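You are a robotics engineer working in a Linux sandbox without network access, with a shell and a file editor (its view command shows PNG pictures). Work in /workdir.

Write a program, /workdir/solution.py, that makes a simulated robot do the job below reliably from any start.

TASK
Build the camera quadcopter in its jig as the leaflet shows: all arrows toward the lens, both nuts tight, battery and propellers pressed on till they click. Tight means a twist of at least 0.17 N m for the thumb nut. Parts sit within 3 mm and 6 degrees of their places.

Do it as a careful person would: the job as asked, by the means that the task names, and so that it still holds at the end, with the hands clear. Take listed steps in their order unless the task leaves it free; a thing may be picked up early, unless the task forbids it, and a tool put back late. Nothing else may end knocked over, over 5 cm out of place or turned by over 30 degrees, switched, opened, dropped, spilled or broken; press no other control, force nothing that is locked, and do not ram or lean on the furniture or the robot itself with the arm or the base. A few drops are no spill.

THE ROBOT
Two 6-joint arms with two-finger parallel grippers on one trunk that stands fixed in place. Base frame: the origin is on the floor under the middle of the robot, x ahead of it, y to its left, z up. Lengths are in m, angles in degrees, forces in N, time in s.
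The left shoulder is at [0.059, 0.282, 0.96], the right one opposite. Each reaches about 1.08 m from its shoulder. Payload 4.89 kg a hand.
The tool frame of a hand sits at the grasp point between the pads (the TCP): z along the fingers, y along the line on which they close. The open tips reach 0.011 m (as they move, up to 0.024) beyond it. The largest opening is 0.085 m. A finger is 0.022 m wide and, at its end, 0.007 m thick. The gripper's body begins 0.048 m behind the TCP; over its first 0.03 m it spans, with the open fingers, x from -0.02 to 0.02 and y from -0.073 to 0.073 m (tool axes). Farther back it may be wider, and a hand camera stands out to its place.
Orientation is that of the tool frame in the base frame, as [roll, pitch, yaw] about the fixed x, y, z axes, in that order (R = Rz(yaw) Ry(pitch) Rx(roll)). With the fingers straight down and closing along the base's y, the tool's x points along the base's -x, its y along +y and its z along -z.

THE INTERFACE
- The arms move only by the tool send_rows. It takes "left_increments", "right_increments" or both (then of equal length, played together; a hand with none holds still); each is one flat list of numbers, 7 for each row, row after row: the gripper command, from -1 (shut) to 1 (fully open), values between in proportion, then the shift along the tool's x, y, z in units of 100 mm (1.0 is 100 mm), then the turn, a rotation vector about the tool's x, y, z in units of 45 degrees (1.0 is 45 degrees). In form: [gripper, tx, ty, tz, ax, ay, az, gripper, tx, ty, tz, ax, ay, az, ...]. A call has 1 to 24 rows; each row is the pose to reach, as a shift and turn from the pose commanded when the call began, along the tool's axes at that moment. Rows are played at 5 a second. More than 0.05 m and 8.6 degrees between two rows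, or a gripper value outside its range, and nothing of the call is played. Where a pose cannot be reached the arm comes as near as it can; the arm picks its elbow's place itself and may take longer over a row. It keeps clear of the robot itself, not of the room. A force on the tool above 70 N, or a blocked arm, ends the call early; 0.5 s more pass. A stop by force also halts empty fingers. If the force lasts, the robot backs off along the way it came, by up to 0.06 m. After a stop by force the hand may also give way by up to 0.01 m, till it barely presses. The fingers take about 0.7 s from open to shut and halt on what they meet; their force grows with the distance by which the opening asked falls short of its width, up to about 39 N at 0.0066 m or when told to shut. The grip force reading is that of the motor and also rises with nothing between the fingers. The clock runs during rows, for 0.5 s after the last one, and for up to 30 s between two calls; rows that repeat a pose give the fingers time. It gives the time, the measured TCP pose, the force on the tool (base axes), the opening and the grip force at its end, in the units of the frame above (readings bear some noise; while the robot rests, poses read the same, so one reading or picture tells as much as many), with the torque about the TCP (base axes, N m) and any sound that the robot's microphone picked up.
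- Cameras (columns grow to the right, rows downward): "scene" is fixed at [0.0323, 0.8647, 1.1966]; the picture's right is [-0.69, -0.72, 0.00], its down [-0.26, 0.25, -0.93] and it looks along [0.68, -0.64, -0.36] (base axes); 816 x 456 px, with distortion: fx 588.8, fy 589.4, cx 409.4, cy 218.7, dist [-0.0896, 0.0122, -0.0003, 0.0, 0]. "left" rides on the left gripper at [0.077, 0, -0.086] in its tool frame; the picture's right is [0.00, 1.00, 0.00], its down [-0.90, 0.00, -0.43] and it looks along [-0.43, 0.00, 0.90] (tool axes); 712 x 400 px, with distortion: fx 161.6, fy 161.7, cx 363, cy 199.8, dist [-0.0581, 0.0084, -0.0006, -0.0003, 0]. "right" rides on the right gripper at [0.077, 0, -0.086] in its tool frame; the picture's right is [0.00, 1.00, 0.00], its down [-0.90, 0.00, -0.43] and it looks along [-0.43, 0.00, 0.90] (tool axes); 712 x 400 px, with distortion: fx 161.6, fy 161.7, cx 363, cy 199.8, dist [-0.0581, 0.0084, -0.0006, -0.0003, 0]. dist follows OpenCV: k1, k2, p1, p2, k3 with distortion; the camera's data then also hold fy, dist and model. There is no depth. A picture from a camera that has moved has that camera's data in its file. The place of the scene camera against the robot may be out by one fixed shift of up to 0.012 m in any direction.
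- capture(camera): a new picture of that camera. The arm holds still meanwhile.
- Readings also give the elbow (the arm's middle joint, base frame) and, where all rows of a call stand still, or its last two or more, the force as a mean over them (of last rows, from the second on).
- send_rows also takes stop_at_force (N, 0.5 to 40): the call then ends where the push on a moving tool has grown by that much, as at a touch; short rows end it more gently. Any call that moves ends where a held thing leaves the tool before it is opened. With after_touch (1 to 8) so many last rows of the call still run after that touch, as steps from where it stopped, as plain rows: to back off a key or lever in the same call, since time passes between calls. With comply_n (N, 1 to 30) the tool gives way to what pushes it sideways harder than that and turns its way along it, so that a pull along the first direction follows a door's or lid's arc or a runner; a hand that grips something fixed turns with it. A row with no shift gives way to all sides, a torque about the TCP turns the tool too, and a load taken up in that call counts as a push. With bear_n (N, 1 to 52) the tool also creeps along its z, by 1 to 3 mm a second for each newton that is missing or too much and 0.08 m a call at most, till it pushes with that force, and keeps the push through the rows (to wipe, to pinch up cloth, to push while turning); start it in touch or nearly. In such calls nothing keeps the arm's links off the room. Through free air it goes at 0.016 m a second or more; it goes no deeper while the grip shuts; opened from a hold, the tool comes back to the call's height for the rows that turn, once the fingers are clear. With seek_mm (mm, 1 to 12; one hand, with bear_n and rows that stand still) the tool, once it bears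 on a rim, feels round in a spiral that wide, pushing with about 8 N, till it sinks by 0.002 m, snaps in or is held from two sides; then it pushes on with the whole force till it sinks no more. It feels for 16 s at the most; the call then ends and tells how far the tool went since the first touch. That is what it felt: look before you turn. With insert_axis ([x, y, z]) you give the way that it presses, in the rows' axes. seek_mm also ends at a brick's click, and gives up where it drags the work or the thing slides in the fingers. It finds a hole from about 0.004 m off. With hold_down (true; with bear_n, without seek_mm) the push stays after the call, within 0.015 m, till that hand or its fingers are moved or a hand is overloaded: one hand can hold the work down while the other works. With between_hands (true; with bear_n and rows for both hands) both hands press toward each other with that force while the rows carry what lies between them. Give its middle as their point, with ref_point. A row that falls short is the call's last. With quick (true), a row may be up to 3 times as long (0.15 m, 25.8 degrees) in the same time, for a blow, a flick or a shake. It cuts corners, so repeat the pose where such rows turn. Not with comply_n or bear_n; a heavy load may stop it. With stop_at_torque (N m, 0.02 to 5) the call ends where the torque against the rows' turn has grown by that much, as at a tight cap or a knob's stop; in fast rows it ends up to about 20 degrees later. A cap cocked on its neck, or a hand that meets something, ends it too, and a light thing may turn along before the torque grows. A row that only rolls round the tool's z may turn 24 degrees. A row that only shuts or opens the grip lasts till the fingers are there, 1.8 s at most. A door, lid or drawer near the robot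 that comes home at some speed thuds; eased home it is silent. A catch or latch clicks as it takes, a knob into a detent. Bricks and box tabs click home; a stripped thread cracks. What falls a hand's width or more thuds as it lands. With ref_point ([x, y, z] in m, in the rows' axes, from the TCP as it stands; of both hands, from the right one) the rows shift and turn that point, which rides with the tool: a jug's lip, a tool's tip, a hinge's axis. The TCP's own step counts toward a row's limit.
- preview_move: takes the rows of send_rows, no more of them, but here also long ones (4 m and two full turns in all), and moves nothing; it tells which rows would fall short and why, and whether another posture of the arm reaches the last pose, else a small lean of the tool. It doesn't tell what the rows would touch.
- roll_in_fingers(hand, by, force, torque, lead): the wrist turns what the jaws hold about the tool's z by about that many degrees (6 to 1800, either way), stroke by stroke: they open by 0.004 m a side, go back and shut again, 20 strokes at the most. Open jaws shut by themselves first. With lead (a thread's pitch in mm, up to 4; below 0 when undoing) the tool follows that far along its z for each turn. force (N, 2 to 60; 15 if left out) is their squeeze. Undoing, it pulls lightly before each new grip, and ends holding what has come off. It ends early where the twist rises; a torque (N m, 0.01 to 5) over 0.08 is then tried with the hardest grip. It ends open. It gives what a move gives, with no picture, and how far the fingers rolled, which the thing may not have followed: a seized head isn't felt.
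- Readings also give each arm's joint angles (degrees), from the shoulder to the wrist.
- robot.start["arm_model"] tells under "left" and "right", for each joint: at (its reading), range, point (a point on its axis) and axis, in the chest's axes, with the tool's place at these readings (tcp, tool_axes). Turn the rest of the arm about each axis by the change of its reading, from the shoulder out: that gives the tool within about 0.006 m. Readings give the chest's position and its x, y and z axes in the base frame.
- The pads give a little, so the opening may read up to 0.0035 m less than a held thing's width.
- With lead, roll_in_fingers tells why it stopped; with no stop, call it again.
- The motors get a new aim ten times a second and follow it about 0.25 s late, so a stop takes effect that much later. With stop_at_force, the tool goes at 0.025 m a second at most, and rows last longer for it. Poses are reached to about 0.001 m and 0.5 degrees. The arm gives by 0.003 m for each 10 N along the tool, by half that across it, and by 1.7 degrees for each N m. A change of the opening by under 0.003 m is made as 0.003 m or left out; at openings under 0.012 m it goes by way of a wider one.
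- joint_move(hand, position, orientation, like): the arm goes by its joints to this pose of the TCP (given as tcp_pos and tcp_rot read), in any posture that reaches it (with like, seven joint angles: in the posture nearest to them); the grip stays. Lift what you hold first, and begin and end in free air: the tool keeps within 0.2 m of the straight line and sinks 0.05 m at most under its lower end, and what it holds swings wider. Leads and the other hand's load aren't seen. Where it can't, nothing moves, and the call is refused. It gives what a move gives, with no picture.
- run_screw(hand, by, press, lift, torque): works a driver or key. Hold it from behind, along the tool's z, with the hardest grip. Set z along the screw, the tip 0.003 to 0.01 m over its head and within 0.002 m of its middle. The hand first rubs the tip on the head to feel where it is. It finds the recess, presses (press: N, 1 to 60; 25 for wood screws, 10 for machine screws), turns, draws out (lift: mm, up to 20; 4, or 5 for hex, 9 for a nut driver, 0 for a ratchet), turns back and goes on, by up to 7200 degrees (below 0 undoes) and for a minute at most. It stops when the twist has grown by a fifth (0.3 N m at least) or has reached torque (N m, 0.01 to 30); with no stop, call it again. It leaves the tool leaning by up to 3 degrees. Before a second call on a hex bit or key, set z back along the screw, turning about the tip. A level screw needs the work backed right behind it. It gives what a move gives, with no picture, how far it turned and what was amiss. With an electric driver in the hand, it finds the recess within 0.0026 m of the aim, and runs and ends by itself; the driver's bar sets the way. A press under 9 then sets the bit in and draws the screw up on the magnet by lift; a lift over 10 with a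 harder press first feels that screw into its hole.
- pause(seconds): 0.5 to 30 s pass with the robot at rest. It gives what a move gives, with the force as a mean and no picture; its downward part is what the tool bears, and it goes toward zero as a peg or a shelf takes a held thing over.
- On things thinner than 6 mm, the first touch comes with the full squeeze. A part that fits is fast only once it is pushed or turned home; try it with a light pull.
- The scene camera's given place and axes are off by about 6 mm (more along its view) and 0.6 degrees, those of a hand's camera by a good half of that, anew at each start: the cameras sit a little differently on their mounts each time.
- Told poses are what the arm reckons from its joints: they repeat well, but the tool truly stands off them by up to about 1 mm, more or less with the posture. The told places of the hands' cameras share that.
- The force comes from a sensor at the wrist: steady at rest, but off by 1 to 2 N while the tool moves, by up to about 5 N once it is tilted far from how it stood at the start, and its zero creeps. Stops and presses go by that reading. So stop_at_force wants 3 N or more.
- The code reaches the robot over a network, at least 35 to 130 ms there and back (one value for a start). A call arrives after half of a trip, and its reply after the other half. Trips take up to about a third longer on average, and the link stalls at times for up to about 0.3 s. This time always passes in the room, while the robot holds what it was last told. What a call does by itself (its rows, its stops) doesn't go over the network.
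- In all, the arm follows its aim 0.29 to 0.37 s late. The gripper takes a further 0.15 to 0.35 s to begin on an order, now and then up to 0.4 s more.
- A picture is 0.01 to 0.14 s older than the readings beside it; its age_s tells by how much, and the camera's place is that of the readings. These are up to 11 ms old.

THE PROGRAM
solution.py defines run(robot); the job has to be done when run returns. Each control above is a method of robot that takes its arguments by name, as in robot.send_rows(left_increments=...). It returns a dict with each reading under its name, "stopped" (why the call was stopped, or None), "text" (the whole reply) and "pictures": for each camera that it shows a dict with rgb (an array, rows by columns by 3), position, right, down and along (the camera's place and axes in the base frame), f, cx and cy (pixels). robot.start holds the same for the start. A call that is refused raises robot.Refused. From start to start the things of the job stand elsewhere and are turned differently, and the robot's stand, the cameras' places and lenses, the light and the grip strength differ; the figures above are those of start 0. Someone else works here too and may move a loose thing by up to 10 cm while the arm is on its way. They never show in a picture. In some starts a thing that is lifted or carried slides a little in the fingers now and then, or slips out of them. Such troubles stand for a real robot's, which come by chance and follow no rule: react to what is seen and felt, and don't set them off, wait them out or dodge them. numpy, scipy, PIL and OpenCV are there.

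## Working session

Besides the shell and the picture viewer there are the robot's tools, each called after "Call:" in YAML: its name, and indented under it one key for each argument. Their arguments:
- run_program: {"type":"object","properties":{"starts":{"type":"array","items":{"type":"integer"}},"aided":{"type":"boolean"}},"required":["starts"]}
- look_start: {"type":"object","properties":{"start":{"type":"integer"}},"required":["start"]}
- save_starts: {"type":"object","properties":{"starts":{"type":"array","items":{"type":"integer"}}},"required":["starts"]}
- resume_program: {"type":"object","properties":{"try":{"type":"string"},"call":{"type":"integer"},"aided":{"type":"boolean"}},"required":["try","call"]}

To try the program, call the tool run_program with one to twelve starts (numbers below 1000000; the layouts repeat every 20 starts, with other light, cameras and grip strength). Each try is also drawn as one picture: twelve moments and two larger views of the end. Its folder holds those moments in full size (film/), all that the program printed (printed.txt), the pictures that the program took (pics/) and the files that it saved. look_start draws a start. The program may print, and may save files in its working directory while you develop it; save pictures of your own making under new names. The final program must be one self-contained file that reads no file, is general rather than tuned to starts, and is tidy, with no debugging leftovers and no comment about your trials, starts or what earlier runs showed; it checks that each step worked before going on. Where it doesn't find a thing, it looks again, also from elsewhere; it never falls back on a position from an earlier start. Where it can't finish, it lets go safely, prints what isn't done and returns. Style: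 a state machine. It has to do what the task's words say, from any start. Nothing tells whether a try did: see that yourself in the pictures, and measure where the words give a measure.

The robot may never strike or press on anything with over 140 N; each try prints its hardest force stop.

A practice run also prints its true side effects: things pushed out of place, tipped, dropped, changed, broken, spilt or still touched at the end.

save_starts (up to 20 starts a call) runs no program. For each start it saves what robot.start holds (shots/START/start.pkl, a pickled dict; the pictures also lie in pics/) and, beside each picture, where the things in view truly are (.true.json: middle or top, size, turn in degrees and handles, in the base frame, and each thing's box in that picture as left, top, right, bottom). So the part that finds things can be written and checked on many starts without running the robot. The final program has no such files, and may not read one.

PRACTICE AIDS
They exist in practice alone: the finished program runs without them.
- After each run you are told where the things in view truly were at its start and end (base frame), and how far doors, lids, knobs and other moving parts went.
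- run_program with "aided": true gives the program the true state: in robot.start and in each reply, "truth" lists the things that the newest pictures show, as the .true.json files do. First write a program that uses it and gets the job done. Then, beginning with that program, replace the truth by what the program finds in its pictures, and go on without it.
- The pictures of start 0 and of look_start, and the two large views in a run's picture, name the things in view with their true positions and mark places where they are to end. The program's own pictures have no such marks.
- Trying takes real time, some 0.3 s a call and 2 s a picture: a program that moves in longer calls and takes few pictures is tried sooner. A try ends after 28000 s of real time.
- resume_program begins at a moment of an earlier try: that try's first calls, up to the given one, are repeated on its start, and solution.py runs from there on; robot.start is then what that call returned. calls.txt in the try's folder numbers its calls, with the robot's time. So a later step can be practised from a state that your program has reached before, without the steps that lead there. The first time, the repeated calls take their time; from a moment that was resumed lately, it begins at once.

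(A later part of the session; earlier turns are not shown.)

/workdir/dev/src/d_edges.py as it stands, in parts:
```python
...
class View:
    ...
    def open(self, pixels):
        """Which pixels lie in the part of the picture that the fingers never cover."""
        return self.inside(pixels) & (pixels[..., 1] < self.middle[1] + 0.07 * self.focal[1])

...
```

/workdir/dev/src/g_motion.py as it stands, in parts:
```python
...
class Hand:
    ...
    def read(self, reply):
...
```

Call:
run_program:
  starts: [213,214,215,216,217,218,219,220]

```text
start 213: the program ran to its end; ended at 1469 s after 729 calls; force stops 0; side effects: none; picture: runs/039_start213/film.png
truly, at the start (base frame, m): motor arm middle [0.574, 0.159, 0.762], turned -51.0 degrees; motor arm middle [0.606, 0.012, 0.762], turned 96.0 degrees; motor arm middle [0.586, 0.247, 0.762], turned -2.0 degrees; motor arm middle [0.597, 0.329, 0.762], turned 6.0 degrees; clamp plate middle [0.789, -0.215, 0.763], turned 123.0 degrees; speed controller middle [0.892, -0.446, 0.744], turned 1.0 degrees; flight controller middle [0.724, -0.494, 0.744], turned 17.0 degrees; flight camera middle [0.614, -0.184, 0.751], turned -21.0 degrees; spacer sleeve middle [0.815, -0.45, 0.753], turned -4.0 degrees; spacer sleeve middle [0.643, -0.482, 0.753], turned 129.0 degrees; top deck middle [0.811, -0.34, 0.758], turned -71.0 degrees; green propeller middle [0.853, 0.032, 0.746], turned 68.0 degrees; orange propeller middle [0.774, 0.366, 0.746], turned -173.0 degrees; green propeller middle [0.592, 0.431, 0.746], turned 42.0 degrees; orange propeller middle [0.837, 0.195, 0.754], turned 139.0 degrees; thumb nut middle [0.668, -0.424, 0.747], turned -76.0 degrees
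truly, at the end (base frame, m): motor arm middle [0.779, -0.001, 0.78], turned 45.0 degrees; motor arm middle [0.681, -0.001, 0.78], turned 136.0 degrees; motor arm middle [0.779, -0.099, 0.78], turned -44.0 degrees; motor arm middle [0.681, -0.099, 0.78], turned -135.0 degrees; clamp plate middle [0.718, -0.05, 0.78], turned -90.0 degrees; speed controller middle [0.731, -0.049, 0.776], turned -90.0 degrees; flight controller middle [0.731, -0.049, 0.785], turned -90.0 degrees; flight camera middle [0.66, -0.049, 0.783], turned -90.0 degrees; top deck middle [0.722, -0.049, 0.803], turned -90.0 degrees; green propeller middle [0.808, -0.127, 0.794], turned -42.0 degrees; orange propeller middle [0.652, -0.127, 0.794], turned -137.0 degrees; green propeller middle [0.653, 0.027, 0.794], turned -43.0 degrees; orange propeller middle [0.808, 0.028, 0.794], turned -136.0 degrees; thumb nut middle [0.686, -0.05, 0.808], turned -133.0 degrees; yellow battery middle [0.73, -0.049, 0.811], turned -90.0 degrees
Setback in take: the motor arm slipped out of the fingers
The quadcopter is built.
real 1738 cpu 70 seated 18

start 214: the program ran to its end; ended at 1287 s after 602 calls; force stops 0; side effects: none; picture: runs/039_start214/film.png
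truly, at the start (base frame, m): motor arm middle [0.686, 0.114, 0.762], turned 15.0 degrees; motor arm middle [0.642, 0.227, 0.762], turned -178.0 degrees; motor arm middle [0.92, 0.479, 0.762], turned -117.0 degrees; motor arm middle [0.633, 0.338, 0.762], turned -30.0 degrees; clamp plate middle [0.822, -0.126, 0.762], turned 73.0 degrees; speed controller middle [0.636, -0.395, 0.744], turned -121.0 degrees; flight controller middle [0.786, -0.376, 0.744], turned -144.0 degrees; flight camera middle [0.641, 0.044, 0.751], turned 82.0 degrees; spacer sleeve middle [0.623, -0.135, 0.753], turned 117.0 degrees; spacer sleeve middle [0.596, -0.082, 0.753], turned 112.0 degrees; top deck middle [0.851, -0.274, 0.758], turned -88.0 degrees; green propeller middle [0.846, 0.128, 0.746], turned 16.0 degrees; orange propeller middle [0.575, 0.137, 0.746], turned -117.0 degrees; green propeller middle [0.758, 0.3, 0.746], turned 107.0 degrees; orange propeller middle [0.986, 0.32, 0.746], turned -161.0 degrees; thumb nut middle [0.695, -0.353, 0.747], turned 70.0 degrees
truly, at the end (base frame, m): motor arm middle [0.731, 0.049, 0.78], turned 135.0 degrees; motor arm middle [0.731, -0.048, 0.78], turned -135.0 degrees; motor arm middle [0.828, 0.049, 0.78], turned 45.0 degrees; motor arm middle [0.828, -0.049, 0.78], turned -44.0 degrees; clamp plate middle [0.767, 0.001, 0.78], turned -90.0 degrees; speed controller middle [0.779, 0.001, 0.776], turned -90.0 degrees; flight controller middle [0.779, 0.001, 0.785], turned -90.0 degrees; flight camera middle [0.708, 0.001, 0.783], turned -90.0 degrees; top deck middle [0.77, 0.001, 0.803], turned -90.0 degrees; green propeller middle [0.702, 0.078, 0.794], turned -43.0 degrees; orange propeller middle [0.702, -0.077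, 0.794], turned -137.0 degrees; green propeller middle [0.857, -0.077, 0.794], turned 138.0 degrees; orange propeller middle [0.857, 0.077, 0.794], turned -137.0 degrees; thumb nut middle [0.824, 0.0, 0.807], turned -81.0 degrees; thumb nut middle [0.736, 0.0, 0.808], turned -102.0 degrees; yellow battery middle [0.779, 0.001, 0.811], turned -90.0 degrees
The quadcopter is built.
real 1499 cpu 67 seated 18

start 215: the program ran to its end; ended at 1435 s after 725 calls; force stops 0; side effects: none; picture: runs/039_start215/film.png
truly, at the start (base frame, m): motor arm middle [0.499, 0.227, 0.762], turned 20.0 degrees; motor arm middle [0.695, 0.491, 0.762], turned 16.0 degrees; motor arm middle [0.541, 0.301, 0.762], turned -9.0 degrees; motor arm middle [0.51, 0.418, 0.762], turned -25.0 degrees; clamp plate middle [0.714, -0.31, 0.76], turned -100.0 degrees; speed controller middle [0.743, -0.295, 0.744], turned -94.0 degrees; flight controller middle [0.529, -0.353, 0.744], turned -17.0 degrees; flight camera middle [0.585, -0.07, 0.751], turned -148.0 degrees; spacer sleeve middle [0.586, -0.409, 0.753], turned 95.0 degrees; spacer sleeve middle [0.759, -0.408, 0.753], turned 29.0 degrees; top deck middle [0.704, -0.201, 0.758], turned -98.0 degrees; green propeller middle [0.701, 0.183, 0.754], turned 134.0 degrees; orange propeller middle [0.847, 0.38, 0.746], turned 106.0 degrees; green propeller middle [0.693, 0.355, 0.755], turned -26.0 degrees; orange propeller middle [0.568, 0.166, 0.747], turned 7.0 degrees; thumb nut middle [0.648, -0.026, 0.753], turned -130.0 degrees
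truly, at the end (base frame, m): motor arm middle [0.678, 0.099, 0.78], turned 45.0 degrees; motor arm middle [0.581, 0.0, 0.78], turned -134.0 degrees; motor arm middle [0.679, 0.002, 0.78], turned -44.0 degrees; motor arm middle [0.581, 0.099, 0.78], turned 135.0 degrees; clamp plate middle [0.618, 0.05, 0.78], turned -90.0 degrees; flight controller middle [0.63, 0.051, 0.785], turned -90.0 degrees; flight camera middle [0.559, 0.051, 0.783], turned -90.0 degrees; top deck middle [0.62, 0.051, 0.803], turned -90.0 degrees; green propeller middle [0.552, 0.128, 0.794], turned 137.0 degrees; orange propeller middle [0.707, 0.128, 0.794], turned -137.0 degrees; green propeller middle [0.708, -0.026, 0.794], turned -43.0 degrees; orange propeller middle [0.553, -0.029, 0.794], turned 44.0 degrees; thumb nut middle [0.586, 0.05, 0.808], turned 139.0 degrees; yellow battery middle [0.63, 0.051, 0.811], turned -90.0 degrees
Setback in aim: the clamp plate slipped out of the fingers
The quadcopter is built.
real 1607 cpu 94 seated 18

start 216: the program ran to its end; ended at 1402 s after 689 calls; force stops 0; side effects: none; picture: runs/039_start216/film.png
truly, at the start (base frame, m): motor arm middle [0.588, 0.084, 0.762], turned 76.0 degrees; motor arm middle [0.917, 0.247, 0.762], turned -179.0 degrees; motor arm middle [0.648, 0.364, 0.762], turned -90.0 degrees; motor arm middle [0.571, 0.296, 0.762], turned 74.0 degrees; clamp plate middle [0.845, -0.03, 0.757], turned -172.0 degrees; speed controller middle [0.839, -0.474, 0.744], turned -104.0 degrees; flight controller middle [0.721, -0.409, 0.744], turned 46.0 degrees; flight camera middle [0.59, -0.35, 0.751], turned -8.0 degrees; spacer sleeve middle [0.561, -0.081, 0.753], turned 138.0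 degrees; spacer sleeve middle [0.926, -0.386, 0.753], turned 138.0 degrees; top deck middle [0.763, -0.282, 0.758], turned -114.0 degrees; green propeller middle [0.744, 0.088, 0.752], turned -137.0 degrees; orange propeller middle [0.721, 0.264, 0.754], turned -125.0 degrees; green propeller middle [0.904, 0.363, 0.746], turned -162.0 degrees; orange propeller middle [0.697, -0.106, 0.752], turned 112.0 degrees; thumb nut middle [0.585, -0.479, 0.747], turned 152.0 degrees
truly, at the end (base frame, m): motor arm middle [0.779, 0.048, 0.78], turned 44.0 degrees; motor arm middle [0.68, -0.048, 0.78], turned -136.0 degrees; motor arm middle [0.681, 0.049, 0.78], turned 135.0 degrees; motor arm middle [0.778, -0.049, 0.78], turned -45.0 degrees; clamp plate middle [0.718, 0.001, 0.78], turned -90.0 degrees; speed controller middle [0.73, 0.001, 0.776], turned -90.0 degrees; flight controller middle [0.73, 0.001, 0.785], turned -90.0 degrees; flight camera middle [0.66, 0.001, 0.783], turned -91.0 degrees; spacer sleeve middle [0.774, 0.0, 0.785], turned 134.0 degrees; spacer sleeve middle [0.686, 0.001, 0.785], turned 139.0 degrees; top deck middle [0.721, 0.0, 0.803], turned -90.0 degrees; green propeller middle [0.807, -0.078, 0.794], turned -43.0 degrees; orange propeller middle [0.808, 0.077, 0.794], turned -138.0 degrees; green propeller middle [0.653, 0.078, 0.794], turned 137.0 degrees; orange propeller middle [0.651, -0.076, 0.794], turned -138.0 degrees; thumb nut middle [0.686, 0.0, 0.807], turned 29.0 degrees
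The quadcopter is built.
real 1540 cpu 72 seated 18

start 217: the program ran to its end; ended at 1335 s after 642 calls; force stops 0; side effects: none; picture: runs/039_start217/film.png
truly, at the start (base frame, m): motor arm middle [0.471, 0.116, 0.762], turned 1.0 degrees; motor arm middle [0.828, 0.483, 0.762], turned 162.0 degrees; motor arm middle [0.497, 0.416, 0.762], turned 89.0 degrees; motor arm middle [0.477, 0.565, 0.762], turned -25.0 degrees; clamp plate middle [0.753, 0.039, 0.756], turned 14.0 degrees; speed controller middle [0.522, -0.364, 0.744], turned -16.0 degrees; flight controller middle [0.624, -0.228, 0.744], turned 23.0 degrees; flight camera middle [0.614, -0.346, 0.751], turned 93.0 degrees; spacer sleeve middle [0.799, -0.157, 0.753], turned -174.0 degrees; spacer sleeve middle [0.775, -0.083, 0.753], turned -5.0 degrees; top deck middle [0.666, -0.152, 0.758], turned -93.0 degrees; green propeller middle [0.661, 0.422, 0.754], turned 153.0 degrees; orange propeller middle [0.768, 0.36, 0.746], turned -87.0 degrees; green propeller middle [0.552, 0.254, 0.746], turned 46.0 degrees; orange propeller middle [0.68, 0.209, 0.748], turned 37.0 degrees; thumb nut middle [0.664, -0.366, 0.747], turned -57.0 degrees
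truly, at the end (base frame, m): motor arm middle [0.678, 0.051, 0.78], turned -45.0 degrees; motor arm middle [0.58, 0.051, 0.78], turned -136.0 degrees; motor arm middle [0.581, 0.149, 0.78], turned 135.0 degrees; motor arm middle [0.678, 0.149, 0.78], turned 44.0 degrees; clamp plate middle [0.617, 0.101, 0.78], turned -90.0 degrees; speed controller middle [0.629, 0.1, 0.776], turned -90.0 degrees; flight controller middle [0.63, 0.1, 0.785], turned -90.0 degrees; flight camera middle [0.558, 0.101, 0.783], turned -90.0 degrees; spacer sleeve middle [0.586, 0.101, 0.785], turned 176.0 degrees; spacer sleeve middle [0.673, 0.1, 0.784], turned -5.0 degrees; top deck middle [0.621, 0.1, 0.803], turned -90.0 degrees; green propeller middle [0.552, 0.178, 0.794], turned 137.0 degrees; orange propeller middle [0.707, 0.177, 0.794], turned -138.0 degrees; green propeller middle [0.707, 0.023, 0.794], turned -42.0 degrees; orange propeller middle [0.551, 0.023, 0.794], turned -138.0 degrees; thumb nut middle [0.586, 0.1, 0.808], turned -108.0 degrees
The quadcopter is built.
real 1499 cpu 62 seated 18

start 218: the program ran to its end; ended at 1436 s after 682 calls; force stops 0; side effects: none; picture: runs/039_start218/film.png
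truly, at the start (base frame, m): motor arm middle [0.787, 0.301, 0.762], turned -83.0 degrees; motor arm middle [1.061, 0.349, 0.762], turned -68.0 degrees; motor arm middle [0.68, 0.239, 0.762], turned 70.0 degrees; motor arm middle [0.734, 0.4, 0.762], turned -3.0 degrees; clamp plate middle [0.908, -0.402, 0.757], turned 92.0 degrees; speed controller middle [0.999, -0.378, 0.744], turned -17.0 degrees; flight controller middle [0.785, -0.357, 0.744], turned -65.0 degrees; flight camera middle [0.713, -0.06, 0.751], turned 67.0 degrees; spacer sleeve middle [0.641, -0.002, 0.753], turned -2.0 degrees; spacer sleeve middle [0.729, -0.31, 0.753], turned 175.0 degrees; top deck middle [0.867, -0.219, 0.758], turned -105.0 degrees; green propeller middle [0.763, 0.459, 0.746], turned -177.0 degrees; orange propeller middle [0.938, 0.539, 0.746], turned -33.0 degrees; green propeller middle [0.977, 0.094, 0.746], turned 120.0 degrees; orange propeller middle [0.979, 0.259, 0.746], turned 108.0 degrees; thumb nut middle [0.659, 0.146, 0.747], turned 94.0 degrees
truly, at the end (base frame, m): motor arm middle [0.879, 0.001, 0.78], turned -44.0 degrees; motor arm middle [0.782, 0.1, 0.78], turned 135.0 degrees; motor arm middle [0.879, 0.099, 0.78], turned 45.0 degrees; motor arm middle [0.781, 0.002, 0.78], turned -135.0 degrees; clamp plate middle [0.819, 0.05, 0.78], turned -90.0 degrees; speed controller middle [0.831, 0.05, 0.776], turned -90.0 degrees; flight controller middle [0.831, 0.05, 0.785], turned -90.0 degrees; flight camera middle [0.76, 0.05, 0.783], turned -90.0 degrees; spacer sleeve middle [0.874, 0.05, 0.785], turned 19.0 degrees; top deck middle [0.821, 0.05, 0.803], turned -90.0 degrees; green propeller middle [0.908, -0.027, 0.794], turned 138.0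 degrees; orange propeller middle [0.752, -0.027, 0.794], turned 42.0 degrees; green propeller middle [0.753, 0.128, 0.794], turned 137.0 degrees; orange propeller middle [0.907, 0.128, 0.794], turned -137.0 degrees; thumb nut middle [0.874, 0.05, 0.808], turned -13.0 degrees; thumb nut middle [0.786, 0.05, 0.807], turned -41.0 degrees
Setback in aim: the left hand did not get where it was sent (held back)
Setback in take: the spacer sleeve slipped out of the fingers
The quadcopter is built.
real 1556 cpu 67 seated 18

start 219: the program ran to its end; ended at 1375 s after 654 calls; force stops 0; side effects: none; picture: runs/039_start219/film.png
truly, at the start (base frame, m): motor arm middle [0.67, 0.212, 0.762], turned -106.0 degrees; motor arm middle [0.741, 0.329, 0.762], turned 1.0 degrees; motor arm middle [0.705, 0.395, 0.762], turned 15.0 degrees; motor arm middle [0.728, 0.502, 0.762], turned -108.0 degrees; clamp plate middle [0.859, -0.331, 0.752], turned 124.0 degrees; speed controller middle [0.676, -0.305, 0.744], turned -37.0 degrees; flight controller middle [0.706, 0.01, 0.744], turned 82.0 degrees; flight camera middle [0.658, 0.065, 0.751], turned -93.0 degrees; spacer sleeve middle [0.804, 0.001, 0.759], turned 139.0 degrees; spacer sleeve middle [0.636, -0.043, 0.753], turned -177.0 degrees; top deck middle [0.907, -0.177, 0.758], turned -66.0 degrees; green propeller middle [0.952, 0.269, 0.746], turned 101.0 degrees; orange propeller middle [0.879, 0.57, 0.746], turned -51.0 degrees; green propeller middle [0.853, 0.434, 0.754], turned 86.0 degrees; orange propeller middle [0.833, 0.209, 0.748], turned 41.0 degrees; thumb nut middle [0.632, -0.146, 0.747], turned 79.0 degrees
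truly, at the end (base frame, m): motor arm middle [0.781, 0.051, 0.78], turned -135.0 degrees; motor arm middle [0.879, 0.052, 0.78], turned -44.0 degrees; motor arm middle [0.878, 0.149, 0.78], turned 46.0 degrees; motor arm middle [0.781, 0.149, 0.78], turned 135.0 degrees; clamp plate middle [0.818, 0.1, 0.78], turned -90.0 degrees; speed controller middle [0.83, 0.1, 0.776], turned -90.0 degrees; flight controller middle [0.83, 0.1, 0.785], turned -90.0 degrees; flight camera middle [0.759, 0.1, 0.783], turned -90.0 degrees; top deck middle [0.821, 0.101, 0.803], turned -90.0 degrees; green propeller middle [0.752, 0.178, 0.794], turned 137.0 degrees; orange propeller middle [0.752, 0.023, 0.794], turned 43.0 degrees; green propeller middle [0.908, 0.024, 0.794], turned -43.0 degrees; orange propeller middle [0.906, 0.178, 0.794], turned 44.0 degrees; thumb nut middle [0.786, 0.1, 0.808], turned 9.0 degrees; thumb nut middle [0.874, 0.1, 0.807], turned 11.0 degrees; yellow battery middle [0.829, 0.101, 0.811], turned -90.0 degrees
Setback in aim: the top deck slipped out of the fingers
The quadcopter is built.
real 1573 cpu 72 seated 18

start 220: the program ran to its end; ended at 1734 s after 922 calls; force stops 0; side effects: none; picture: runs/039_start220/film.png
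truly, at the start (base frame, m): motor arm middle [0.564, 0.206, 0.762], turned -89.0 degrees; motor arm middle [0.672, 0.632, 0.762], turned -78.0 degrees; motor arm middle [0.699, 0.506, 0.762], turned 14.0 degrees; motor arm middle [1.008, 0.491, 0.762], turned -77.0 degrees; clamp plate middle [0.726, -0.008, 0.757], turned -165.0 degrees; speed controller middle [0.817, -0.247, 0.744], turned -168.0 degrees; flight controller middle [0.724, -0.244, 0.744], turned -64.0 degrees; flight camera middle [0.638, 0.113, 0.751], turned 145.0 degrees; spacer sleeve middle [0.7, -0.238, 0.762], turned -23.0 degrees; spacer sleeve middle [0.94, -0.287, 0.753], turned -16.0 degrees; top deck middle [0.843, -0.102, 0.758], turned -78.0 degrees; green propeller middle [0.697, 0.338, 0.746], turned 8.0 degrees; orange propeller middle [0.625, 0.228, 0.746], turned -104.0 degrees; green propeller middle [0.799, 0.241, 0.752], turned -143.0 degrees; orange propeller middle [0.639, 0.378, 0.746], turned 2.0 degrees; thumb nut middle [0.614, 0.017, 0.747], turned -61.0 degrees
truly, at the end (base frame, m): motor arm middle [0.73, 0.101, 0.78], turned -136.0 degrees; motor arm middle [0.829, 0.199, 0.78], turned 45.0 degrees; motor arm middle [0.829, 0.101, 0.78], turned -44.0 degrees; motor arm middle [0.731, 0.199, 0.78], turned 135.0 degrees; clamp plate middle [0.768, 0.15, 0.78], turned -90.0 degrees; speed controller middle [0.78, 0.151, 0.776], turned -90.0 degrees; flight controller middle [0.78, 0.151, 0.785], turned -90.0 degrees; flight camera middle [0.709, 0.151, 0.783], turned -90.0 degrees; top deck middle [0.771, 0.151, 0.803], turned -90.0 degrees; green propeller middle [0.702, 0.228, 0.794], turned -43.0 degrees; orange propeller middle [0.701, 0.073, 0.794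], turned -138.0 degrees; green propeller middle [0.858, 0.073, 0.794], turned 138.0 degrees; orange propeller middle [0.857, 0.227, 0.794], turned 44.0 degrees; thumb nut middle [0.824, 0.15, 0.808], turned -153.0 degrees; thumb nut middle [0.736, 0.15, 0.807], turned -112.0 degrees; yellow battery middle [0.78, 0.15, 0.811], turned -91.0 degrees
Setback in aim: the motor arm slipped out of the fingers
Setback in aim: the clamp plate slipped out of the fingers
Setback in take: the top deck slipped out of the fingers
Setback in verify: the battery has not gone home on its seat
Setback in take: the battery did not come up freely
The quadcopter is built.
real 1975 cpu 106 seated 18
```

```bash
cd /workdir; python dev/sum.py 039 | sed -E 's/\| [0-9]+:[a-z ]+:(REGRIP|relay|seek[^|]*|first[^|]*|slide[^|]*|tilts \[1[^|]*)//g' | cut -c1-700; grep -l "pop\|Traceback" runs/039*/log.txt; grep -c snap runs/039*/log.txt | cut -d: -f2 | xargs
```

```text
039_start213 t=1464 calls=726 found 18 minq 0.44  | 147:motor arm:!!motor arm slipped out of fingers | 163:motor arm:examined motor arm [573.64 159.3  761.44] 0.0 0.66 5 | 215:clamp pla:verify[-0.6, 0.5, -0.8, -3.2, -4.6, -1.0, 0.4, 0.34, 0.4]       
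039_start214 t=1282 calls=600 234:flight ca:holdq0.32 | 465:orange pr:remeas orange q0.02 d22 | 477:orange pr:examined orange propeller [627.64  99.45 745.84] 0.0 0.81 5  | 574:orange pr:verify[-0.2, 0.0, 2.1, -0.5, 0.0, -0.1, 0.76, 0.65, 0.76]
039_start215 t=1430 calls=722 83::examined orange propeller [567.29 166.47 746.4 ] 94.91 0.76   | 178:orange pr:tilts [95. 40.  6. 50.] | 184:orange pr:tilts [95. 40.  6. 50.]  | 194:orange pr:examined orange propeller [535.94 225.57 745.03] 0.0 0.74 5 | 258:clamp pla:!!clamp plate slipped out of fingers | 269:clamp pla:examined clamp plate [ 725.93 -325.17  757.59] 14.87 0.75 5 | 557:battery f:remeas battery q0.46 d1 | 582:battery f:PRESS   
039_start216 t=1398 calls=686 81:green pro:relay   | 295:flight ca:holdq0.23  | 598:orange pr:tilts [24.  0. 24.  0.] | 607:orange pr:tilts [26.  0. 26.  0.]  | 617:orange pr:examined orange propeller [579.87  99.77 745.66] 0.0 0.79 5 
039_start217 t=1330 calls=639 83:thumb nut:relay    
039_start218 t=1431 calls=679 80:flight ca:relay | 139:motor arm:!!left hand NOTTHERE (held back) | 213:clamp pla:verify[0.1, 0.3, -0.1, 0.2, -0.0, 0.2, 0.32, 0.32, 0.36] | 326:spacer sl:!!spacer sleeve slipped out of fingers | 342:spacer sl:examined spacer sleeve [641.16  -1.89 752.49] 0.0 0.77 5   
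039_start219 t=1372 calls=653 80:spacer sl:relay  | 362:top deck:!!top deck slipped out of fingers | 375:top deck:examined top deck [ 909.64 -169.14  758.22] 0.4 0.7 5  
039_start220 t=1731 calls=921 80:green pro:relay  | 166:motor arm:!!motor arm slipped out of fingers | 178:motor arm:examined motor arm [816.9 272.3 765.8] 3.21 0.63 5 | 263:clamp pla:!!clamp plate slipped out of fingers | 274:clamp pla:examined clamp plate [748.56 270.53 756.89] 4.2 0.69 5 | 284:clamp pla:verify[-0.9, -1.6, -0.3, -0.4, -0.3, 2.9, 0.4, 0.24, 0.4]  | 486:top deck:!!top deck slipped out of fingers | 502:top deck:examined top deck [ 843.22 -101.44  758.97] 0.18 0.7 5 | 641:battery f:remeas battery q0.0 d4 | 655:battery f:examined battery [ 710.86 -302.6   751.61] 0.0 0.55 5 | 683:battery f:verify[-0.2, 0.3, 2.6, 1.3, -0.0, 0.2, 0.58, 0.37, 0.58] | 687:battery f:PRESS | 696:batt
5 5 5 5 5 5 5 5
```

```bash
cd /workdir; awk '/call=655/{p=1} /seated 14/{p=0} p' runs/039_start220/log.txt | cut -c1-175; echo; grep -B12 -A6 "SETBACK the left" runs/039_start218/log.txt | cut -c1-170; echo; grep -B14 -A8 "^verify \[-0.6[0-9]* *0.[45].*-3.[12]" runs/039_start213/log.txt | cut -c1-170
```

```text
== choose t=1355 call=655 cpu=86
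CHECKPOINT 655 seated 13
== examine t=1355 call=655 cpu=86
rummage battery [(2.71, 0.55, 1419, 0), (2.71, 0.55, 1419, 0), (2.71, 0.55, 1419, 0), (2.71, 0.55, 1419, 0)]
examined battery [ 710.86 -302.6   751.61] 0.0 0.55 5
== choose t=1367 call=665 cpu=90
CHECKPOINT 665 seated 13
choose battery fit right 3.79 0 [ 0.71 -0.3   0.75] [0.77 0.15 0.84] tilts [0. 0. 0. 0.]
== inspect t=1367 call=665 cpu=90
remeasure battery 2 [0.6] [ 0.2   0.06 -0.    0.    0.   -0.22] 0.0
grounded 0.0
== choose t=1376 call=669 cpu=91
choose battery fit right 1.79 0 [ 0.71 -0.3   0.75] [0.77 0.15 0.84] tilts [0. 0. 0. 0.]
== take t=1376 call=669 cpu=91
down [ 0.52  0.49  0.15 -0.01 -0.36  0.21] [-0.7  0.3  0.2]
shut 30.0 29.6 [-0.7 -0.3  0.5] 35.7
hold [0.08 0.05 0.03 0.   0.01 0.02] sight [ 0.44  0.08 -0.23  0.02  0.54  0.01] 0.56
== aim t=1383 call=674 cpu=91
slide [ 0.15  0.04 -0.16  0.01  0.19 -0.09] px 0.09 [0.65 0.54 0.23 0.54 0.46 0.46 0.46 0.33 0.31]
seat [ 0.29  0.49  0.05 -0.    0.   -0.48] 0.58
== insert t=1389 call=678 cpu=91
   > 680 send_rows {'stop_at_force': 4} stopped in row 9 (right hand): F
felt [-0.44 -0.29  5.63  0.2   0.01  0.23] [-0.2  0.7  0.3]
== push t=1393 call=680 cpu=91
   > 681 send_rows {'stop_at_force': 26} stopped in row 15 (right hand): F
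pushed [-1.04 -0.29  2.63  0.4  -0.29  0.24] 0
== release t=1396 call=681 cpu=91
== verify t=1399 call=683 cpu=92
seat [-0.06  0.26 -0.02 -0.   -0.   -0.42] 0.6
verify [-0.16  0.32  2.56  1.3  -0.01  0.21] 0.58 [0.37 0.58]
== press t=1403 call=687 cpu=92
   > 689 send_rows {'stop_at_force': 4} stopped in row 12 (right hand): F
   > 690 send_rows {'stop_at_force': 26} stopped in row 15 (right hand): F
pressed 26 [ 0.42 -0.02 -0.38  0.19 -0.6  -0.17] [-0.5  0.3  1. ] 0 8.0
   > 691 send_rows {'stop_at_force': 38} stopped in row 19 (right hand): F
pressed 38 [-0.48 -0.52 -0.48  0.39 -0.6  -0.33] [-1.9  0.4  3.9] 0 8.0
== verify t=1417 call=692 cpu=92
seat [-0.37  0.13  0.04 -0.    0.   -0.52] 0.55
verify [ 0.57  0.19  0.12 -0.03  0.2  -0.06] 0.52 [0.52 0.58]
== press t=1420 call=696 cpu=93
lag [-0.63  0.18 -2.56] [-0.   -0.4  -0.39] [-1.4  0.4  3.4]
lag [-0.63  0.18 -2.56] [-0.   -0.4  -0.39] [-1.6  0.4  3.8]
   > 702 send_rows {'stop_at_force': 26} stopped in row 14 (right hand): F
pressed 26 [ 0.23 -0.28 -0.44  0.1  -0.    0.31] [0.1 1.4 3.1] 0 8.0
   > 703 send_rows {'stop_at_force': 38} stopped in row 19 (right hand): F
pressed 38 [-0.27 -0.58 -0.44  0.19 -0.4   0.24] [-3.3  0.6  3.2] 0 8.0
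== verify t=1437 call=704 cpu=93
seat [-0.13  0.16 -0.01 -0.    0.   -0.55] 0.58
verify [ 0.51  0.22  0.16 -0.    0.15 -0.06] 0.53 [0.53 0.6 ]
SETBACK the battery has not gone home on its seat
== recover t=1441 call=708 cpu=93
   > 709 pause {'seconds': 1} 
== choose t=1443 call=709 cpu=93
CHECKPOINT 709 seated 13
choose battery fit left 2.57 0 [0.78 0.15 0.81] [0.78 0.15 0.84] tilts [0. 0. 0. 0.]
== inspect t=1443 call=709 cpu=93
lag [ 1.82 -0.9  -0.34] [-0.14  0.01 -0.05] [-0.8  0.5 -0.8]
lag [ 1.62 -0.7  -0.34] [-0.07 -0.07 -0.05] [-0.2  1.1 -0.6]
remeasure battery 2 [0.57] [-0.6   0.28  0.29  1.16  1.72  0.31] 2.2
grounded -0.75
== choose t=1452 call=716 cpu=94
choose battery fit left 0.56 0 [0.78 0.15 0.81] [0.78 0.15 0.84] tilts [2. 0. 2. 0.]
== take t=1452 call=716 cpu=94
down [ 0.89 -0.56  0.64 -0.15  0.02 -0.25] [ 0.4 -1.   1. ]
shut 30.0 29.6 [ 0.  -0.4  1. ] 35.9
hold [ 0.15  0.08  0.1   0.48  0.88 -0.25] sight [ 0.43  0.11 -0.15  0.49  0.97 -0.25] 0.53
   > 721 send_rows {'stop_at_force': 6} stopped in row 3 (left hand): F
SETBACK the battery did not come up freely
== recover t=1461 call=724 cpu=94
   > 725 pause {'seconds': 1} 
== choose t=1463 call=725 cpu=94
CHECKPOINT 725 seated 13
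choose battery fit left 0 0 [0.78 0.15 0.81] [0.79 0.15 0.84] tilts [2. 0. 0. 0.]
== verify t=1463 call=725 cpu=94
seat [-0.46  0.04  0.01  0.   -0.   -0.08] 0.63
verify [ 0.54 -0.05  0.19  0.04  0.16 -0.06] 0.56 [0.56 0.59]
== press t=1466 call=729 cpu=95
   > 731 send_rows {'stop_at_force': 4} stopped in row 14 (left hand): F
   > 732 send_rows {'stop_at_force': 26} heard: snap | stopped in row 13 (left hand): F
pressed 26 [-0.29  0.57 -0.73 -0.2  -0.1  -0.15] [-0.5 -0.3  4.3] 1 8.4
== verify t=1475 call=733 cpu=95
seat [-0.17 -0.21 -0.    0.   -0.   -0.12] 0.61
verify [ 0.15  0.08 -0.2  -0.05  0.04 -0.09] 0.61 [0.61 0.61]
== record t=1478 call=737 cpu=95
== choose t=1478 call=737 cpu=95

felt [-1.45  1.04  3.67 -0.56 -1.14  1.09] [0.9 0.5 0.2]
   > 134 send_rows {'bear_n': 8, 'seek_mm': 3} the left tool went since the first touch: [-0.0003, 0.0, -0.0004]
sought [-1.75  1.04  3.27 -1.   -1.41 -0.93] [-1.  -3.8  7.6]
   > 135 send_rows {'stop_at_force': 4} stopped in row 4 (left hand): F
first [-1.35  1.44  3.27 -1.06 -1.35 -0.26] [ 0.1 -2.4  0.1]
   > 136 send_rows {'stop_at_force': 7} stopped in row 8 (left hand): F
felt [-1.75  1.04  3.37 -1.07 -1.48 -0.83] [ 2.1 -2.2 -0.4]
lag [ 0.4  -0.6   2.03] [-0.22 -0.21  0.3 ] [ 1.3 -3.3 -2.3]
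lag [ 0.4  -0.6   1.83] [-0.15 -0.28  0.32] [ 0.9 -3.  -2.2]
== aim t=255 call=139 cpu=27
lag [4.72 4.82 0.09] [ 0.62 -0.74 -0.94] [-13.5  -9.5  -2.7]
lag [4.72 4.82 0.09] [ 0.62 -0.74 -0.94] [-13.5  -9.5  -2.7]
SETBACK the left hand did not get where it was sent (held back)
== recover t=257 call=141 cpu=27
   > 142 pause {'seconds': 1} 
== set_down t=259 call=142 cpu=27
lag [-2.   -2.51 -1.41] [-0.2   0.21  0.22] [ 0.2  1.  -1.3]
lag [-2.   -2.41 -1.51] [-0.2   0.21  0.22] [ 0.6  1.1 -1.3]
slide [ 0.85 -0.25  2.39 -0.    0.67 -0.23] px 3.21 [0.79 0.67 0.68 0.56 0.59 0.6  0.49 0.51 0.6 ]

== release t=320 call=209 cpu=40
== verify t=322 call=211 cpu=40
seat [-0.25 -0.08  0.18  0.   -0.   -0.12] 0.66
verify [ 0.28 -0.26 -0.   -0.13 -0.15 -0.18] 0.34 [0.34 0.36]
== record t=326 call=215 cpu=40
== choose t=326 call=215 cpu=40
CHECKPOINT 215 seated 4
choose clamp plate fit left 4.0 0 [ 0.79 -0.21  0.76] [ 0.73 -0.05  0.79] tilts [16.  0. 16.  0.]
== audit t=326 call=215 cpu=40
seat [ 0.01  0.23 -0.    0.   -0.   -0.15] 0.63
verify [ 0.07  0.02  0.01  0.02 -0.13 -0.24] 0.38 [0.38 0.37]
seat [ 0.13  0.28 -0.09 -0.    0.   -0.29] 0.56
verify [ 0.06 -0.26 -0.06 -0.07 -0.01  0.1 ] 0.36 [0.36 0.41]
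seat [ 0.27  0.19  0.02  0.   -0.   -0.09] 0.63
verify [-0.64  0.51 -0.82 -3.19 -4.57 -1.03] 0.4 [0.34 0.4 ]
seat [-0.17 -0.1   0.08  0.   -0.   -0.18] 0.65
verify [ 0.22 -0.3  -0.06 -0.12 -0.14 -0.23] 0.34 [0.34 0.36]
== choose t=344 call=231 cpu=41
CHECKPOINT 231 seated 4
choose clamp plate fit left 4.0 0 [ 0.79 -0.21  0.76] [ 0.73 -0.05  0.79] tilts [16.  0. 16.  0.]
== inspect t=344 call=231 cpu=42
remeasure clamp plate 3 [0.73] [ 0.68  0.25  0.05 -0.19  0.27 -0.38] 15.6
grounded 0.18
```

```bash
cd /workdir && cat > /tmp/an6.py <<'E'
import glob,re,numpy as np,collections
def nums(l): return [float(x) for x in re.findall(r'-?\d+\.?\d*(?:e[-+]?\d+)?',l)]
f3=lambda v:'('+' '.join('%.1f'%x for x in v)+')'
for f in sorted(glob.glob('runs/0[123]*/log.txt')):
    L=open(f).read().split('\n'); part=''; out=[]
    for i,l in enumerate(L):
        if l.startswith('choose'): part=l.split()[1]; side=l.split()[3][0]
        if part!='battery': continue
        w=l.split(' ')[0]; n=nums(l)
        if w=='felt' and len(n)==9: out.append(side+' f'+f3(n[:3]))
        if w=='pushed': out.append('P'+f3(n[:3]))
        if w=='pressed': out.append('PR%d'%n[0])
        if 'snap' in l: out.append('SNAP')
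        if w=='verify': out.append('v'+f3(n[:6]))
    if out and int(f[5:8])>=19: print(f[5:17],' '.join(out))
E
python /tmp/an6.py | cut -c1-260; grep -n "BATTERY\b" dev/src/c_models.py; grep -n -A8 "^DECK" dev/src/c_models.py
```

```text
019_start121 r f(0.6 0.6 5.4) SNAP P(-0.1 0.4 -0.7) v(-0.2 0.3 -0.3 -0.1 0.0 0.0)
019_start122 r f(0.9 0.0 5.3) SNAP P(-0.3 0.0 -0.6) v(0.1 0.1 -0.2 -0.0 0.0 0.0)
019_start123 r f(-0.1 0.3 5.4) SNAP P(-0.2 -0.0 -0.9) v(0.2 0.3 -0.2 -0.1 0.1 0.1)
019_start124 l f(0.7 0.1 5.2) SNAP P(-0.2 0.1 -0.7) v(-0.2 0.2 -0.1 -0.1 -0.1 0.1)
019_start128 r f(-0.1 0.2 5.2) SNAP P(0.3 -0.0 -0.5) v(0.2 0.2 -0.1 -0.0 0.1 0.0)
019_start130 l f(0.9 0.5 6.3) SNAP P(-0.1 0.9 -0.4) v(0.2 0.4 -0.3 -0.1 0.1 0.0)
019_start132 r f(0.8 0.4 5.4) SNAP P(-0.6 0.3 -0.6) v(-0.3 0.5 -0.3 -0.1 -0.1 0.1)
020_start131 r f(0.3 -0.1 5.3) SNAP P(0.4 -0.2 -0.7) v(0.3 0.3 -0.2 -0.1 0.1 0.1)
020_start136 r f(0.6 -0.6 5.6) SNAP P(-0.1 -0.2 -0.5) v(-0.4 0.1 -0.3 0.0 -0.1 0.1)
020_start137 l f(0.1 0.3 5.4) SNAP P(0.1 0.3 -0.7) v(-0.1 0.5 -0.2 -0.1 -0.0 0.1)
020_start139 l f(0.2 0.1 5.5) SNAP P(-0.2 0.2 -0.8) v(-0.3 0.1 -0.3 -0.0 0.0 0.1)
021_start145 r f(0.3 0.1 5.5) SNAP P(-0.5 -0.0 -0.3) v(-0.0 0.3 -0.3 -0.0 0.0 0.2)
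021_start147 r f(0.4 0.3 5.7) SNAP P(-0.8 0.1 -0.8) v(-0.1 0.4 -0.4 -0.1 0.0 0.2)
021_start149 r f(0.3 0.3 5.5) SNAP P(-0.3 -0.0 -0.8) v(-0.0 0.3 -0.2 -0.0 -0.0 0.1)
021_start153 r f(0.0 -0.0 5.6) SNAP P(-0.3 -0.0 -0.4) v(0.1 0.3 -0.3 -0.0 -0.0 0.1)
021_start154 r f(-0.1 0.3 6.2) SNAP P(-0.4 0.0 -0.2) v(-0.4 0.2 -0.2 -0.1 -0.1 0.1)
021_start158 r f(-0.3 0.2 5.8) P(-0.8 0.0 1.7) v(-0.1 0.1 0.3 -0.0 -0.1 -0.1) SNAP PR26
021_start160 r f(-0.0 0.0 5.5) SNAP P(-0.5 0.0 -0.5) v(-0.1 0.1 -0.2 -0.1 -0.1 -0.0)
024_start161 r f(-0.1 0.1 7.0) r f(-0.5 -0.9 5.4) SNAP P(-0.1 -0.8 2.4) v(0.4 0.0 -0.1 -0.0 0.1 0.4)
024_start162 r f(0.5 -0.1 5.6) SNAP P(-0.3 -0.5 -0.5) v(-0.0 0.1 -0.2 -0.0 0.1 0.1)
024_start163 r f(-0.3 -0.0 5.2) SNAP P(-0.1 0.4 -0.8) v(-0.2 0.3 -0.3 -0.0 -0.0 0.0)
024_start164 l f(0.7 0.2 5.3) SNAP P(-0.5 0.6 -0.7) v(0.2 0.2 -0.2 -0.0 0.1 -0.0)
024_start168 r f(0.4 -0.0 5.5) SNAP P(-0.2 -0.0 -0.7) v(-0.0 0.2 -0.2 -0.0 0.0 0.1)
024_start170 l f(0.9 0.3 6.0) SNAP P(-0.2 0.2 -0.4) v(0.4 0.3 -0.2 -0.1 0.1 0.0)
024_start171 r f(0.2 -0.1 5.6) SNAP P(0.1 -0.1 -0.6) v(-0.2 0.4 -0.4 -0.1 -0.0 0.2)
024_start172 r f(0.3 0.1 5.7) SNAP P(-0.3 0.1 -0.6) v(0.1 0.1 -0.0 -0.0 -0.0 0.0)
027_start181 r f(0.2 -0.1 5.8) SNAP P(-0.1 -0.0 -0.3) v(0.1 0.4 -0.5 -0.1 0.1 0.3)
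027_start182 r f(0.7 0.3 5.4) SNAP P(0.3 0.4 -0.4) v(0.2 0.1 -0.1 -0.0 0.0 0.1)
027_start183 r f(0.1 0.2 6.2) SNAP P(-0.0 0.1 -0.6) v(0.3 0.3 -0.2 -0.1 0.0 0.1)
027_start184 l f(0.2 0.3 5.6) P(-0.9 0.3 2.7) v(-0.4 0.3 2.3 -0.3 -0.3 0.0) PR26 SNAP PR38 v(-0.1 0.2 -0.3 -0.0 0.0 0.1)
027_start185 r f(0.7 0.3 5.2) SNAP P(0.1 0.4 -0.5) v(0.1 0.4 -0.3 -0.1 0.0 0.0)
027_start186 r f(0.3 -0.4 6.2) SNAP P(0.4 -0.4 -0.4) v(0.2 0.3 -0.1 -0.1 0.1 0.1)
027_start187 r f(0.4 0.1 5.5) SNAP P(-0.6 -0.2 -0.3) v(0.4 0.3 -0.3 -0.1 0.1 0.1)
027_start188 r f(-0.1 -0.3 5.8) SNAP P(0.1 -0.3 -0.5) v(-0.2 0.2 -0.2 -0.0 -0.1 0.1)
028_start186 r f(0.6 0.4 5.7) SNAP P(0.3 0.2 -0.4) v(0.1 0.3 -0.2 -0.1 0.1 0.2)
033_start189 r f(0.7 0.3 5.3) SNAP P(0.2 0.3 -1.0) v(0.5 0.2 -0.1 -0.0 0.2 0.0)
033_start191 r f(0.3 -0.4 5.2) SNAP P(-0.2 -0.2 -0.7) v(0.1 0.2 -0.2 -0.0 -0.1 -0.0)
033_start192 r f(1.2 -0.0 5.6) SNAP P(-0.1 -0.0 -0.6) v(1.1 0.0 -1.7 -0.4 -1.1 0.4)
033_start193 r f(0.4 -0.1 5.4) SNAP P(0.4 0.1 -0.7) v(0.2 0.3 -0.1 -0.1 -0.0 0.1)
033_start194 r f(0.6 -0.2 5.3) SNAP P(-0.5 -0.1 -0.2) v(0.1 0.2 -0.3 -0.0 -0.0 0.0)
033_start195 r f(0.9 0.1 5.5) SNAP P(0.7 -0.3 -1.0) v(0.3 0.2 -0.3 -0.0 0.1 0.0)
033_start196 r f(0.4 0.1 5.4) SNAP P(0.3 -0.1 -0.9) v(0.1 0.1 -0.3 -0.0 0.1 -0.0)
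037_start197 l f(0.6 -0.1 5.5) SNAP P(-0.1 0.1 -0.6) v(-0.1 0.0 -0.1 0.0 -0.1 0.1)
037_start198 r f(0.1 -0.5 5.1) SNAP P(0.2 -0.2 -1.2) v(0.1 0.1 -0.2 -0.0 0.0 -0.1)
037_start199 l f(-0.0 0.1 5.0) SNAP P(-0.0 0.3 -0.8) v(-0.3 0.2 -0.4 -0.1 -0.1 -0.0)
037_start200 r f(-0.3 -0.2 5.5) SNAP P(-0.3 -0.2 -0.6) v(-0.1 0.0 -0.2 -0.0 -0.0 -0.0)
037_start201 r f(0.5 -0.0 5.2) SNAP P(-0.1 -0.3 -0.6) v(0.4 0.2 -0.2 -0.0 0.1 0.0)
037_start202 r f(0.3 -0.2 5.7) SNAP P(-0.2 -0.2 -0.8) v(-0.3 0.2 -0.3 -0.0 -0.1 -0.0)
037_start203 r f(-0.5 0.1 10.2) r f(-0.1 1.4 8.4) r f(-0.3 0.1 6.1) SNAP P(-0.3 0.2 -0.1) v(0.0 0.3 -0.1 -0.1 -0.1 0.1)
037_start204 l f(0.2 0.3 5.5) SNAP P(-0.3 0.1 -0.7) v(0.3 0.2 -0.3 -0.0 0.1 -0.1)
038_start205 r f(0.5 0.2 5.0) SNAP P(0.1 0.2 -0.7) v(0.1 0.1 -0.2 -0.0 0.1 0.1)
038_start206 r f(0.8 0.0 5.2) SNAP P(0.1 0.2 -0.6) v(0.2 0.1 -0.2 -0.0 -0.0 -0.0)
038_start207 r f(0.4 0.2 5.6) SNAP P(-0.4 0.2 -0.7) v(0.3 0.3 -0.3 -0.1 0.1 0.1)
038_start208 r f(0.5 -0.1 5.5) SNAP P(-0.0 -0.0 -0.7) v(0.3 0.3 -0.2 -0.1 0.1 0.0)
038_start209 r f(0.8 0.1 5.6) SNAP P(0.6 0.1 -0.3) v(-0.1 0.0 -0.2 0.0 0.1 0.0)
038_start210 l f(0.7 -0.2 5.8) SNAP P(0.0 0.1 -0.7) v(0.3 0.2 -0.2 -0.0 0.1 0.1)
038_start211 r f(-0.3 0.4 5.3) SNAP P(-0.0 -0.0 -1.1) v(0.3 0.3 -0.4 -0.1 0.1 0.1)
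038_start212 r f(0.7 0.1 6.1) SNAP P(0.6 0.1 -0.6) v(0.3 0.2 -0.3 -0.0 0.1 0.1)
039_start213 r f(0.3 0.2 5.5) SNAP P(0.0 -0.0 -0.5) v(0.1 0.2 -0.3 -0.1 -0.0 0.0)
039_start214 r f(0.1 -0.2 5.0) SNAP P(-0.1 -0.3 -0.8) v(-0.2 0.2 -0.4 -0.0 0.0 -0.1)
039_start215 r f(1.1 0.1 5.6) P(0.7 0.5 0.7) v(1.0 0.2 0.1 -0.5 -3.0 0.0) SNAP PR26 v(0.4 0.1 -0.2 -0.0 0.1 0.1)
039_start216 r f(0.5 0.1 5.4) SNAP P(0.3 -0.2 -0.7) v(0.1 0.2 -0.1 -0.0 0.0 -0.0)
039_start217 l f(0.4 0.2 5.1) SNAP P(0.1 0.2 -1.1) v(0.1 0.2 -0.3 -0.1 0.0 0.0)
039_start218 r f(1.0 0.4 5.2) SNAP P(0.0 0.1 -0.5) v(-0.1 -0.1 -0.1 0.0 0.0 0.0)
039_start219 l f(0.2 0.1 5.2) SNAP P(-0.3 0.0 -0.7) v(0.1 0.3 -0.3 -0.1 -0.0 0.0)
039_start220 r f(-0.4 -0.3 5.6) P(-1.0 -0.3 2.6) v(-0.2 0.3 2.6 1.3 -0.0 0.2) PR26 PR38 v(0.6 0.2 0.1 -0.0 0.2 -0.1) PR26 PR38 v(0.5 0.2 0.2 -0.0 0.1 -0.1) v(0.5 -0.1 0.2 0.0 0.2 -0.1) SNAP PR26 v(0.1 0.1 -0.2 -0.1 0.0 -0.1)
158:BATTERY = Kind("battery", battery_model(), period=180)
166:PARTS = [ARM, CLAMP, DECK, BATTERY, SPEED, FLIGHT, GREEN, ORANGE, NUT, SLEEVE, LENS]
157:DECK = Kind("top deck", deck_model())
158-BATTERY = Kind("battery", battery_model(), period=180)
159-SPEED = Kind("speed controller", board_model("red"), square=True)
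160-FLIGHT = Kind("flight controller", board_model("purple"), square=True)
161-GREEN = Kind("green propeller", propeller_model("green", 1), 2, 180)
162-ORANGE = Kind("orange propeller", propeller_model("orange", -1), 2, 180)
163-NUT = Kind("thumb nut", nut_model(), 2, 0)
164-SLEEVE = Kind("spacer sleeve", sleeve_model(), 2, 0, reversible=True)
165-LENS = Kind("flight camera", camera_model(), square=True)
```

```bash
cd /workdir && grep -B34 -A22 "SETBACK the left" runs/039_start218/log.txt | cut -c1-170 | awk 'NR<24 || NR>40'; grep -n -A12 "^def arm_model" dev/src/c_models.py; grep -n -A16 "^def jig_model" dev/src/c_models.py
```

```text
CHECKPOINT 114 seated 1
choose motor arm fit left 4.59 12 [0.68 0.24 0.76] [ 0.89 -0.01  0.79] tilts [ 0.  0. 12. 12.]
== inspect t=190 call=114 cpu=25
remeasure motor arm 2 [0.54] [-0.68 -0.26  0.   -0.    0.   -0.2 ] 0.0
grounded -0.0
== choose t=202 call=119 cpu=26
choose motor arm fit left 2.59 12 [0.68 0.24 0.76] [ 0.89 -0.01  0.79] tilts [ 0.  0. 12. 12.]
== take t=202 call=119 cpu=26
down [ 0.51 -0.13 -0.32 -0.13 -0.06 -0.05] [0.1 0.1 0.5]
shut 16.1 15.8 [ 0.1 -0.2  0.4] 42.6
hold [-0.01  0.12 -0.   -0.   -0.    0.06] sight [ 0.04  0.16 -0.47 -0.01 -0.8   0.03] 0.49
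== aim t=209 call=124 cpu=26
slide [-0.   -0.03  0.12  0.01  0.23  0.06] px 0.28 [0.55 0.46 0.47 0.35 0.32 0.24 0.31 0.37 0.38]
seat [ 0.77  0.19 -0.06  0.   -0.    0.05] 0.44
== insert t=217 call=128 cpu=27
   > 130 send_rows {'stop_at_force': 4} stopped in row 9 (left hand): F
felt [ 0.55 -0.66  7.17  0.01 -0.01 -0.2 ] [0.3 0.6 0.7]
   > 131 send_rows {'bear_n': 8, 'seek_mm': 3} the left tool went since the first touch: [-0.0018, 0.0012, -0.0029] | stopped in row 3 (left hand): it sank and bears agai
sought [-1.55  0.94  3.77 -0.62 -1.07  1.07] [ 1.9 -0.4  0. ]
   > 132 send_rows {'stop_at_force': 4} stopped in row 4 (left hand): F
first [-1.55  0.94  3.67 -0.56 -1.14  1.09] [1.1 0.3 0.3]
   > 133 send_rows {'stop_at_force': 7} stopped in row 9 (left hand): F
felt [-1.45  1.04  3.67 -0.56 -1.14  1.09] [0.9 0.5 0.2]
slide [ 0.85 -0.25  2.39 -0.    0.67 -0.23] px 3.21 [0.79 0.67 0.68 0.56 0.59 0.6  0.49 0.51 0.6 ]
   > 147 send_rows {'stop_at_force': 3.5} stopped in row 11 (left hand): F
set [0.4  0.05 1.76 0.17 0.03 0.07] [0.3 0.6 0.1]
== choose t=270 call=149 cpu=28
CHECKPOINT 149 seated 1
choose motor arm fit left 4.6 12 [0.79 0.3  0.76] [ 0.89 -0.01  0.79] tilts [ 0.  0. 12. 12.]
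== inspect t=270 call=149 cpu=28
remeasure motor arm 2 [0.52] [ 0.54 -0.21 -0.   -0.   -0.   -0.05] 0.0
grounded -0.0
== choose t=275 call=153 cpu=28
choose motor arm fit left 2.6 12 [0.79 0.3  0.76] [ 0.89 -0.01  0.79] tilts [ 0.  0. 12. 12.]
== take t=275 call=153 cpu=28
down [ 0.58 -0.17 -0.62 -0.14  0.28  0.25] [ 0.9  0.8 -1.2]
shut 16.1 15.8 [ 0.7  1.  -0.7] 43.0
hold [-0.02  0.04 -0.    0.   -0.    0.4 ] sight [ 0.03  0.01 -0.49  0.   -0.65  0.46] 0.48
== aim t=283 call=158 cpu=28
slide [ 0.09 -0.02 -0.08 -0.01  0.35 -0.08] px 0.28 [0.58 0.48 0.48 0.44 0.46 0.47 0.27 0.41 0.41]
30:def arm_model():
31-    return Model([prism(oblong(13.3, 100, -7.9, 7.9, 1.5), 0, 10.3, "dark", bevel=0.4),
32-                  prism(circle(MOTOR, 0, 15.5), 0, 10.3, "dark", bevel=0.4),
33-                  prism(circle(MOTOR, 0, 14.7), 10.3, 27.5, "dark", edges="tw"),
34-                  prism(oblong(52.4, 59.6, -8.45, 8.45), 9.7, 11.1, "white", edges="t", step=1),
35-                  mark(circle(20, 0, 2.55), 10.3, "hole"), mark(circle(36, 0, 2.55), 10.3, "hole"),
36-                  pin(MOTOR, 0, 13, 27.5, 29), pin(MOTOR, 0, 5, 29, 31), pin(MOTOR, 0, 2.5, 31, 44)])
37-
38-
39-def clamp_model():
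40-    walls = [oblong(53, 79.1, 10.7, 13.3), oblong(53, 79.1, -13.3, -10.7),
41-             oblong(53, 55.6, -13.3, 13.3), oblong(76.5, 79.1, -13.3, 13.3)]
42-    return Model([prism(oblong(-56, 80, -28.1, 28.1, 6.5), 0, 3, "grey", "metal", edges="t", step=2),
14:def jig_model():
15-    solids = [prism(oblong(-100, 100, -100, 100, 12.4), 0, 6, "grey", step=6),
16-              prism(oblong(-60, 84, -32.5, 32.5), 6, 14, "grey", edges=""),
17-              prism(oblong(-56, 80, -28.3, 28.3, 5), 14, 18, "dark", edges="t", step=3),
18-              *arrow(58.2, 65.6, 74, 2.55, 7.1, 18)]
19-    for side in (-1, 1):
20-        solids += [prism(oblong(x0, x1, 28.5 * side, 32.5 * side), 14, 21, "grey", edges="")
21-                   for x0, x1 in ((51, 79), (-60, -48))]
22-        solids += [prism(oblong(12 + 68.3 * side, 12 + 72.3 * side, -21, 21), 14, 21, "grey", edges=""),
23-                   pin(STUD * side, 0, 3, 18, 72)]
24-    for i, j in CORNERS:
25-        solids.append(prism(circle(77.78 * i, 77.78 * j, 14), 6, 18, "white", step=2))
26-        solids += [pin(r * i * 0.7071, r * j * 0.7071, 2.3, 18, 27.5) for r in (20, 36)]
27-    return Model(solids)
28-
29-
30-def arm_model():
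```

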